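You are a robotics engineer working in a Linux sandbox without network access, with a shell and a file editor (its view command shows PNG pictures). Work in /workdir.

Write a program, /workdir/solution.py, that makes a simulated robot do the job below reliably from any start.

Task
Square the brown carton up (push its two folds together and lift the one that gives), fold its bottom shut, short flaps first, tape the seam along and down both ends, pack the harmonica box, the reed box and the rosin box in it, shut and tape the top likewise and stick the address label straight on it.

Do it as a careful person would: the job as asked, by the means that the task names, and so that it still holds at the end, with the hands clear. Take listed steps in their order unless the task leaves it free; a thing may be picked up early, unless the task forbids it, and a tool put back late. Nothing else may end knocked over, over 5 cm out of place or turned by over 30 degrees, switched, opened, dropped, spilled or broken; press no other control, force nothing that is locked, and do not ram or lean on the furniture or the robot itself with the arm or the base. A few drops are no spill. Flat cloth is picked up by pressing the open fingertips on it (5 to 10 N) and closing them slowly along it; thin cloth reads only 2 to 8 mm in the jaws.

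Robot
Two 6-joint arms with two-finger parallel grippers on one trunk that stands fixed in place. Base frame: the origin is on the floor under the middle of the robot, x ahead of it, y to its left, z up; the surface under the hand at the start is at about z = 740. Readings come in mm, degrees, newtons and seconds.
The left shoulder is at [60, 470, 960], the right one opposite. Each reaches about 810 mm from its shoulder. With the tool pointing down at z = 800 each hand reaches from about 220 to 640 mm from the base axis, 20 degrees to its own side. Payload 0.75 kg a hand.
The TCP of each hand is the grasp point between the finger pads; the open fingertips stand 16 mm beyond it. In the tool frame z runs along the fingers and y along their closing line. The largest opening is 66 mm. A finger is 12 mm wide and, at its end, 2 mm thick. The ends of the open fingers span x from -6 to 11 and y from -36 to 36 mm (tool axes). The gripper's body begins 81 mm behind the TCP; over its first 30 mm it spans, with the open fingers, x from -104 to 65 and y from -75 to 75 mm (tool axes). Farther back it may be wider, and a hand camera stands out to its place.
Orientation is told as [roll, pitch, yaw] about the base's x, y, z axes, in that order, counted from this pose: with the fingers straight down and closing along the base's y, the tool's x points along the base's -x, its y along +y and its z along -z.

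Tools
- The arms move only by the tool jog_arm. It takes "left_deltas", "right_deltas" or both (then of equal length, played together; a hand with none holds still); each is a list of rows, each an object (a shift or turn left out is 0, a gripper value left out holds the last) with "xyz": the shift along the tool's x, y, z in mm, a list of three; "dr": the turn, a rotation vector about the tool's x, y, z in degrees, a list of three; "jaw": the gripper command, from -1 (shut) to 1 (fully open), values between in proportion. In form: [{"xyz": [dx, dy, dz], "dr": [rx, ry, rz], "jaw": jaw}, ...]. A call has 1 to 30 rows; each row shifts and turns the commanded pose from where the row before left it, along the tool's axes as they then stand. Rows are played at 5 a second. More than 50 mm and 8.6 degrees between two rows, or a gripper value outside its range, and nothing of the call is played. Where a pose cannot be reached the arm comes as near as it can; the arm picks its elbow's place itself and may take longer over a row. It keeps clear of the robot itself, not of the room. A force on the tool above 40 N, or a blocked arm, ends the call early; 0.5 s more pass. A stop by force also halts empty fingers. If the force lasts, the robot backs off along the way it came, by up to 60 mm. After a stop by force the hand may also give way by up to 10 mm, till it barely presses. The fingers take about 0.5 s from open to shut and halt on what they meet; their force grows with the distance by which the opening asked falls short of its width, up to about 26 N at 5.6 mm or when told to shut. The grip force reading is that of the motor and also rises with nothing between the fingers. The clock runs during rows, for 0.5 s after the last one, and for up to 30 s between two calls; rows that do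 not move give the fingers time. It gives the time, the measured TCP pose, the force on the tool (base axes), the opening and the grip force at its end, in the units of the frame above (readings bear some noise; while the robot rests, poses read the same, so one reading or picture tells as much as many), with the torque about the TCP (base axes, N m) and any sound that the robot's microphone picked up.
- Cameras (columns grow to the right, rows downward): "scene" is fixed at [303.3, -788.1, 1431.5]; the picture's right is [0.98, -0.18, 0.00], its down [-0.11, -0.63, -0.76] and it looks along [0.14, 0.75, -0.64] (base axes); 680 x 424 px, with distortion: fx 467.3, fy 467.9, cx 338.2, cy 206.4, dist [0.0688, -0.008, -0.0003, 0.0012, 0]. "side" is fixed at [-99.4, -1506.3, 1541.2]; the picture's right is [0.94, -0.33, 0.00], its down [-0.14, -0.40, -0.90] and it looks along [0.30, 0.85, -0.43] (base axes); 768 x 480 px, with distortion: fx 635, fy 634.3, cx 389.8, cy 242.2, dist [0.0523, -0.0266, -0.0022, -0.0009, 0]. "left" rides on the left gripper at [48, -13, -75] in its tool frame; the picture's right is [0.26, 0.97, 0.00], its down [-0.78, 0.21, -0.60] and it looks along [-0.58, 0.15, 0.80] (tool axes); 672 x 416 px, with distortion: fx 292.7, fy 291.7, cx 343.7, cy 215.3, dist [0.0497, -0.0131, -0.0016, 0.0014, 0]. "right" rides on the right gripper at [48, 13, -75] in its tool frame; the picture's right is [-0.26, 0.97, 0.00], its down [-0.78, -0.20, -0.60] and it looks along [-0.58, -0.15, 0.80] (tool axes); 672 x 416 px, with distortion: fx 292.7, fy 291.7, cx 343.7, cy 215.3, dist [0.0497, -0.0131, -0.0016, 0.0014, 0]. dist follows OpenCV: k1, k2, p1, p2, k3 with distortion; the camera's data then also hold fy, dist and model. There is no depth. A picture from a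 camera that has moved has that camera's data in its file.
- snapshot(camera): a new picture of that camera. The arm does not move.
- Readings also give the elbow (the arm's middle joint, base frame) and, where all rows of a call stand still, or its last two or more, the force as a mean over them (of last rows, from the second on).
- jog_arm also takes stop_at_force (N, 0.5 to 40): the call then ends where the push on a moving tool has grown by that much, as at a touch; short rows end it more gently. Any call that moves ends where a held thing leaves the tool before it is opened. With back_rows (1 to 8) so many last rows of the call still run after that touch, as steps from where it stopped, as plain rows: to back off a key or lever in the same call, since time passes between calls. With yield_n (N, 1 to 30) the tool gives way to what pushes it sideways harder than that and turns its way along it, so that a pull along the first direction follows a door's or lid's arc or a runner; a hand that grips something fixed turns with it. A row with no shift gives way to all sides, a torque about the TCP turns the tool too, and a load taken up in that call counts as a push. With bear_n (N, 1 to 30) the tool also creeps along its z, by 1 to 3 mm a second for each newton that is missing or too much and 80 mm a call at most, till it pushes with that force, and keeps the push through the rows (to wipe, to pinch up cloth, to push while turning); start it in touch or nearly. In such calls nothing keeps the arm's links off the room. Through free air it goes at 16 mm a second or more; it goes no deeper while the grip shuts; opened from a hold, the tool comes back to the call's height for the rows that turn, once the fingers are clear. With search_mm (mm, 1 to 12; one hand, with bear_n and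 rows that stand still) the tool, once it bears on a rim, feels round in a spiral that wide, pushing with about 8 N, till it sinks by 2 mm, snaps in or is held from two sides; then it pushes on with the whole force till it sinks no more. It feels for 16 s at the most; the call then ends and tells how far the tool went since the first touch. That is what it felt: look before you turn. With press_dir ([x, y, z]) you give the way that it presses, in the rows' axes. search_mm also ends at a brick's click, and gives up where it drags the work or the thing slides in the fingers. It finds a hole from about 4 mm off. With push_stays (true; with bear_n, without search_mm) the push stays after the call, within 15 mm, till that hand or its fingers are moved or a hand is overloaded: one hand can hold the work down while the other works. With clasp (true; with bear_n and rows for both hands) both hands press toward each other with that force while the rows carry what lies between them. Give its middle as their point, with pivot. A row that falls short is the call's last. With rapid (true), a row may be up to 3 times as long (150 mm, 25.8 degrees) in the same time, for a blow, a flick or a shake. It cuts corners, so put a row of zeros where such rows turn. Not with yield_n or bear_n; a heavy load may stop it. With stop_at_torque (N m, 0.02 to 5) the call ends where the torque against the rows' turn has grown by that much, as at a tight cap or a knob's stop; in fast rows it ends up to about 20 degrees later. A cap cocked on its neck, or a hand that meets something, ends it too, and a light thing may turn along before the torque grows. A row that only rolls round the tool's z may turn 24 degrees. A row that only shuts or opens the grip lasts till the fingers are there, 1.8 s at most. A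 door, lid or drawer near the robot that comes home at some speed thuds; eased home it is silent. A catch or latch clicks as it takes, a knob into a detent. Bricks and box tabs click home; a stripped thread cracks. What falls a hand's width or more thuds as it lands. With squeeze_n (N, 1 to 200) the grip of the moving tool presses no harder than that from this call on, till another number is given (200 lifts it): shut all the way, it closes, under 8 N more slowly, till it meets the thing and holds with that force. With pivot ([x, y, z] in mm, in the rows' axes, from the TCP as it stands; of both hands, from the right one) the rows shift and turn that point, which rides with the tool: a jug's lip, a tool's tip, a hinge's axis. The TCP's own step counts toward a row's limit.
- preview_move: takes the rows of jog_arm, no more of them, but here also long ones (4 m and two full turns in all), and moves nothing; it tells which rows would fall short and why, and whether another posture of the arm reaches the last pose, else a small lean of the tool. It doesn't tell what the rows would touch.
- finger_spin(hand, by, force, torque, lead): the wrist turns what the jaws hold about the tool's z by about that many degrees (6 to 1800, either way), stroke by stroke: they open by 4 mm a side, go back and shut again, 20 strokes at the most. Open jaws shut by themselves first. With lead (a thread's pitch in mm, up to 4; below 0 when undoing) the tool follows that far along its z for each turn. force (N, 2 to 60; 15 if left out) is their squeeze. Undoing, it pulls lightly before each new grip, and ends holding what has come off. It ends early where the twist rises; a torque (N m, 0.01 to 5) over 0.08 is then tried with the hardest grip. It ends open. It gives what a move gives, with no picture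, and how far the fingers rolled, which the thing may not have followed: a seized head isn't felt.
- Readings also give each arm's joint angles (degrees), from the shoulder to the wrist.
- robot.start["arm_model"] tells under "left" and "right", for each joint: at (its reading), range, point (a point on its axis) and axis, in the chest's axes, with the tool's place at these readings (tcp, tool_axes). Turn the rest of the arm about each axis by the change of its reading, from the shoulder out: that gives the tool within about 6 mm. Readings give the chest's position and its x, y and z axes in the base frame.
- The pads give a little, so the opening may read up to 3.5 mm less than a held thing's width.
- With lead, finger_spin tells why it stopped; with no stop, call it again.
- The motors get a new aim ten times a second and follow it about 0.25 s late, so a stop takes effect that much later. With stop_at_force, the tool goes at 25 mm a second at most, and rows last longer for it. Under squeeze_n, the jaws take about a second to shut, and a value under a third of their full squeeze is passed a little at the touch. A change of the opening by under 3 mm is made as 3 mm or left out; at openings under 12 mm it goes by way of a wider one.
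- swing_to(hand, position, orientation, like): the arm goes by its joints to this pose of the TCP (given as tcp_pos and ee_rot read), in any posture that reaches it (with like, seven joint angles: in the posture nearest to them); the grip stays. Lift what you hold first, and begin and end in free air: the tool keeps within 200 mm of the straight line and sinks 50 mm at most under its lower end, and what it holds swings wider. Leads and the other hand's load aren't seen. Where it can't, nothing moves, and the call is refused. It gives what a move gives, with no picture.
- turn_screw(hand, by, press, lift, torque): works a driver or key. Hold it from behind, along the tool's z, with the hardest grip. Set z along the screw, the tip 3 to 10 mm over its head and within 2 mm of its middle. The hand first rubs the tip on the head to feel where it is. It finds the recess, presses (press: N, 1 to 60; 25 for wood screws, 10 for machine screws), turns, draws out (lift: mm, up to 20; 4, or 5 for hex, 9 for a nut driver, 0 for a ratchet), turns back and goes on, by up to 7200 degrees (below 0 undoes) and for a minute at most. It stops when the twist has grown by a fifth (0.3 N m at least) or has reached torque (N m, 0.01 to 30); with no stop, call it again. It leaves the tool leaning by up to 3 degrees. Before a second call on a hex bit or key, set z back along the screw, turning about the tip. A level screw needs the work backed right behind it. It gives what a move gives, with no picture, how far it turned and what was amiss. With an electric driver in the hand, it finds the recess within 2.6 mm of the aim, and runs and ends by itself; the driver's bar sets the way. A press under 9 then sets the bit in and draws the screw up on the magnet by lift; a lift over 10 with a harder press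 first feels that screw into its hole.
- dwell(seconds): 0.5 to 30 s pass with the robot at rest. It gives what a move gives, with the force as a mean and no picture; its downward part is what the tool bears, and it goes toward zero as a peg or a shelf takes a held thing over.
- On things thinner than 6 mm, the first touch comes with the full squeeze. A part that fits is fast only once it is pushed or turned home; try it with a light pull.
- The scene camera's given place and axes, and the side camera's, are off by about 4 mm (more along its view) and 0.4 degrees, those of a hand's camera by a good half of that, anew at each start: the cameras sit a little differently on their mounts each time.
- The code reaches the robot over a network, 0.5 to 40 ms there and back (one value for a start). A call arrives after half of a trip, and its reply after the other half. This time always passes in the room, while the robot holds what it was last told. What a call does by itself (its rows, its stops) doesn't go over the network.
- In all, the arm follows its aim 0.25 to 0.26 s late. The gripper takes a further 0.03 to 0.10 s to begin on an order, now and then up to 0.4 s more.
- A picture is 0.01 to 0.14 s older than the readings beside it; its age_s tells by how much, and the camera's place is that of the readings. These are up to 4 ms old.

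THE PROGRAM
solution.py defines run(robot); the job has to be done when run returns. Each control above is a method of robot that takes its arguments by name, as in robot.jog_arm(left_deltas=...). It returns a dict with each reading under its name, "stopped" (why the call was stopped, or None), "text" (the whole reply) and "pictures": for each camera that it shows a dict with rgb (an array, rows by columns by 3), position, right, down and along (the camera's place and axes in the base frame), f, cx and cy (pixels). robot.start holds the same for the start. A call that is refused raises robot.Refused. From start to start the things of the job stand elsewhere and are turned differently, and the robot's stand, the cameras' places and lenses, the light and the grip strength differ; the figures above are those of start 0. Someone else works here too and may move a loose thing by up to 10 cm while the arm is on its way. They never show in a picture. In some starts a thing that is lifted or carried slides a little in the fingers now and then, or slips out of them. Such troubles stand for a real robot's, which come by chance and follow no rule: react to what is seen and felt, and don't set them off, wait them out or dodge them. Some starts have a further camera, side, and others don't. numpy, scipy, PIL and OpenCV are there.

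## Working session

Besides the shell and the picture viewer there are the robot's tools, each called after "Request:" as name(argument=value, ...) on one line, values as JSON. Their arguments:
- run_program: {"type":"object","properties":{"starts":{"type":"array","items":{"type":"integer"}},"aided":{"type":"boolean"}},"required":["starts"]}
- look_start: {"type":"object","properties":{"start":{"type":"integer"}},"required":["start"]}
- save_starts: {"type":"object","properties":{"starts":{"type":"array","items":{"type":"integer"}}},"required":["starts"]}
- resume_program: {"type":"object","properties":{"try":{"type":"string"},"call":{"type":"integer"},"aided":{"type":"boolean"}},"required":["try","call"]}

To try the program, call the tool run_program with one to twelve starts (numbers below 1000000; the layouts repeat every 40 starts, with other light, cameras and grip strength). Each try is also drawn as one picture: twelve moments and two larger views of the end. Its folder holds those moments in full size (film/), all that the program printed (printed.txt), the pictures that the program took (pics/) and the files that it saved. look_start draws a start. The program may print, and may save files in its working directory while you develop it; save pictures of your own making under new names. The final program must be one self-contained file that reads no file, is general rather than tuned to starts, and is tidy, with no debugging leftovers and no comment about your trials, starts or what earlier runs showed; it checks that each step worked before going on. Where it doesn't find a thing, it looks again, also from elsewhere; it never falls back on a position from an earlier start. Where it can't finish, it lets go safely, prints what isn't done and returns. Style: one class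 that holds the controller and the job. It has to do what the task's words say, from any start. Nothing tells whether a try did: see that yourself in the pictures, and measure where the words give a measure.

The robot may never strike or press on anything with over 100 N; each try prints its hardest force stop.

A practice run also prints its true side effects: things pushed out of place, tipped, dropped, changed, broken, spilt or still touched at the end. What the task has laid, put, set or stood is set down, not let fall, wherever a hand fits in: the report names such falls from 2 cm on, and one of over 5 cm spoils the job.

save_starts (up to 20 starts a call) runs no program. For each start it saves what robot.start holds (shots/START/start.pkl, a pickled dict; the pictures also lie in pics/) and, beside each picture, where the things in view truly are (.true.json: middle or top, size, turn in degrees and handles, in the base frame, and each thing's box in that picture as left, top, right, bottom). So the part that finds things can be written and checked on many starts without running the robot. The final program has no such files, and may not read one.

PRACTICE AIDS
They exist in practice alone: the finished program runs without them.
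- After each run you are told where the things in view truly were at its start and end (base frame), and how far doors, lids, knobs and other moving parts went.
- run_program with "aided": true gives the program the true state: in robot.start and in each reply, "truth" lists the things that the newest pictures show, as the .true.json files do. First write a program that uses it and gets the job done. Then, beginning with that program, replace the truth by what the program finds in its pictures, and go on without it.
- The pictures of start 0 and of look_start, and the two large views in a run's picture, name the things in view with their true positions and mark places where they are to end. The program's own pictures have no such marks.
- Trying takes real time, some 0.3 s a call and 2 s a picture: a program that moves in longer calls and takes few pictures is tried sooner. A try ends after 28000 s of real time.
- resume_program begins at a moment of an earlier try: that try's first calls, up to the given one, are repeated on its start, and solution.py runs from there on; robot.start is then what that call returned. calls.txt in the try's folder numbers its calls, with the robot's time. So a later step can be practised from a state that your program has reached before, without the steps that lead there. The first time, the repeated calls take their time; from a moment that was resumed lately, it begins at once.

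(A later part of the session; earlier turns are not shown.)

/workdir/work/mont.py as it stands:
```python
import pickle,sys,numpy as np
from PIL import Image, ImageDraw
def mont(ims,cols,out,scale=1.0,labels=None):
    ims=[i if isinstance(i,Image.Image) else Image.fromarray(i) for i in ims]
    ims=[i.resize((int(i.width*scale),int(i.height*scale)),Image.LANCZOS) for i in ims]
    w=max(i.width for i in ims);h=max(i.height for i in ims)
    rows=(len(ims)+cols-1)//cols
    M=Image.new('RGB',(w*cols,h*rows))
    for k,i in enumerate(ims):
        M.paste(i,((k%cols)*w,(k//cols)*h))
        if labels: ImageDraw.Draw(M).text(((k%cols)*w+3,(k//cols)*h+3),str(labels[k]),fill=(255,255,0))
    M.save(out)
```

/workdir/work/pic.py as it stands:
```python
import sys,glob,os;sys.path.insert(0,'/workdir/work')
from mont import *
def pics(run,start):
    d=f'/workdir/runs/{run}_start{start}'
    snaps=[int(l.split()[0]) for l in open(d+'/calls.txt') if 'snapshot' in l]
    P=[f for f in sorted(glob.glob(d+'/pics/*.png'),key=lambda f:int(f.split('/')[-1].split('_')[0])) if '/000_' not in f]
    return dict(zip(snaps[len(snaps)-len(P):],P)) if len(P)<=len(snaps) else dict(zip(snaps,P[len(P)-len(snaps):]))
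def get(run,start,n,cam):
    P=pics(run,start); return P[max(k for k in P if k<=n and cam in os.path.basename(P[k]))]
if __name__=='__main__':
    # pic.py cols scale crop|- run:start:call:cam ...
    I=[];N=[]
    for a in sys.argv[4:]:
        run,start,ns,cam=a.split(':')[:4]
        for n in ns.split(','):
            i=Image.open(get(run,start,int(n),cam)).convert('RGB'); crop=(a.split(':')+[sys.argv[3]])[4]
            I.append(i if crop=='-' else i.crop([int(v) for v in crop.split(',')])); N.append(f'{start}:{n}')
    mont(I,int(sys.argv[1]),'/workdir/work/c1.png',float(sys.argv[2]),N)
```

View /workdir/work/c1.png

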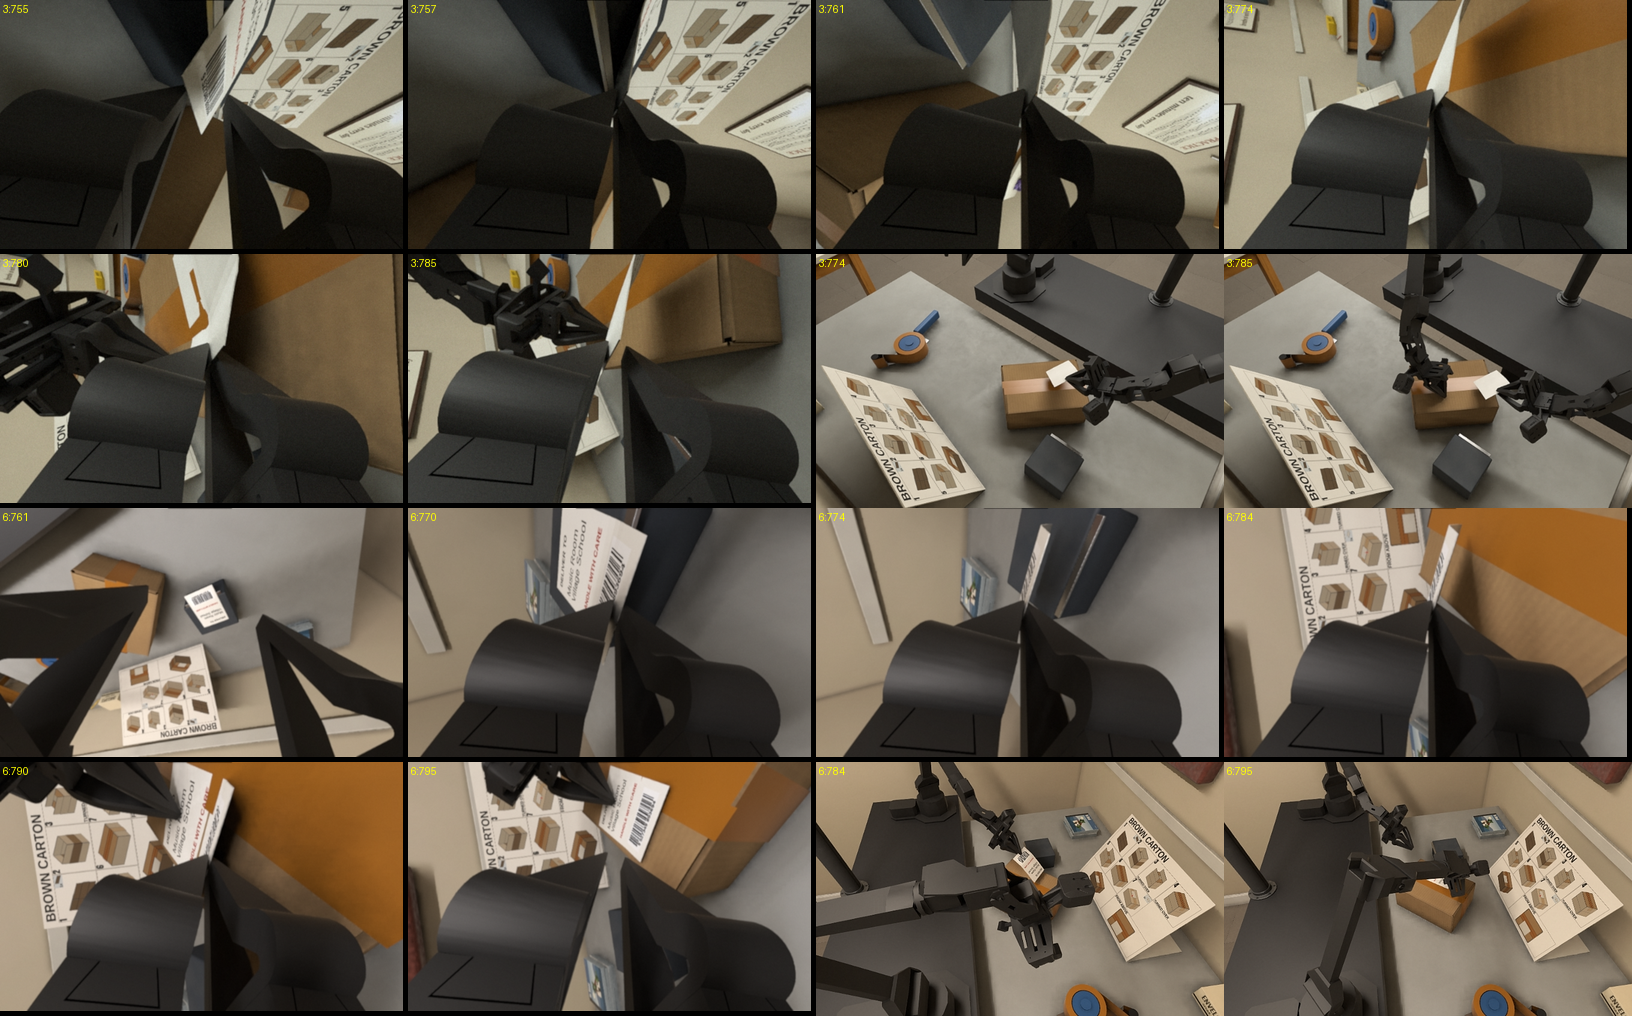

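```bash
cd /workdir/work
grep -h "inside\|^packed" ../runs/057_start{3,7}/log.txt | cut -c1-60; for s in 3 5 6 7 11 17; do grep -A1 "^down" ../runs/057_start$s/log.txt | grep -o "('r[eo].*\|('ha.*" | tail -3 | tr '\n' ' '; grep "^packed" -A1 ../runs/057_start$s/log.txt | tail -1 | cut -c1-45; done; N=$(grep "^packed" ../runs/057_start7/log.txt | sed 's/packed #\([0-9]*\).*/\1/' | tr '\n' ',' | sed 's/,$//'); M=$(grep "^packed" ../runs/057_start3/log.txt | sed 's/packed #\([0-9]*\).*/\1/' | tr '\n' ',' | sed 's/,$//'); python3 pic.py 3 0.7 - 057:7:$N:left 057:3:$M:left
```

```text
   inside reed box 0.5203619909502263
packed #457 L p[331 -45 991] e[1 0 3] F[-7 12 -4] g65.8 R p[
   inside harmonica box 0.29891304347826086
packed #486 L p[326 -41 990] e[-2  1  2] F[-7 11 -4] g66.0 R
   inside rosin box 0.5757575757575758
packed #515 L p[327 -44 982] e[-1  0 -5] F[-1  2 -1] g65.8 R
   inside reed box 0.5429864253393665
packed #643 L p[343 -43 996] e[3 1 3] F[-7 13 -4] g65.9 R p[
   inside harmonica box 0.41847826086956524
packed #672 L p[345 -42 991] e[2 1 2] F[-7 14 -4] g66.0 R p[
   inside rosin box 0.5858585858585859
packed #701 L p[346 -44 991] e[ 2 -2  2] F[ 1 -1  1] g66.0 R
('reed ', [358.0, -38.0, 767.0], -83.0, 15) ('harmo', [301.0, -47.0, 768.0], -84.0, 15) ('rosin', [328.0, -43.0, 791.0], -84.0, 0)      carton [416.0, -35.0, 792.0] -83.0 90 bb
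('reed ', [355.0, -42.0, 767.0], -80.0, 14) ('harmo', [301.0, -50.0, 770.0], 101.0, 15) ('rosin', [327.0, -44.0, 795.0], 100.0, 1)      carton [415.0, -31.0, 792.0] -80.0 90 bb
('reed ', [338.0, -31.0, 775.0], -83.0, 14) ('harmo', [284.0, -47.0, 778.0], -82.0, 15) ('rosin', [310.0, -44.0, 792.0], -82.0, 1)      carton [395.0, -31.0, 792.0] -83.0 90 bb
('reed ', [367.0, -31.0, 772.0], -79.0, 15) ('harmo', [318.0, -49.0, 773.0], -79.0, 14) ('rosin', [341.0, -41.0, 791.0], 100.0, 0)      carton [428.0, -29.0, 792.0] -79.0 90 bb
('reed ', [359.0, -38.0, 772.0], -85.0, 15) ('harmo', [301.0, -47.0, 768.0], 95.0, 15) ('rosin', [326.0, -43.0, 791.0], 95.0, 0)      carton [419.0, -34.0, 792.0] -85.0 90 bb
('reed ', [364.0, -56.0, 776.0], 99.0, 16) ('harmo', [303.0, -59.0, 766.0], 97.0, 14) ('rosin', [334.0, -53.0, 791.0], -83.0, 0)      carton [421.0, -39.0, 792.0] -83.0 90 bb
```

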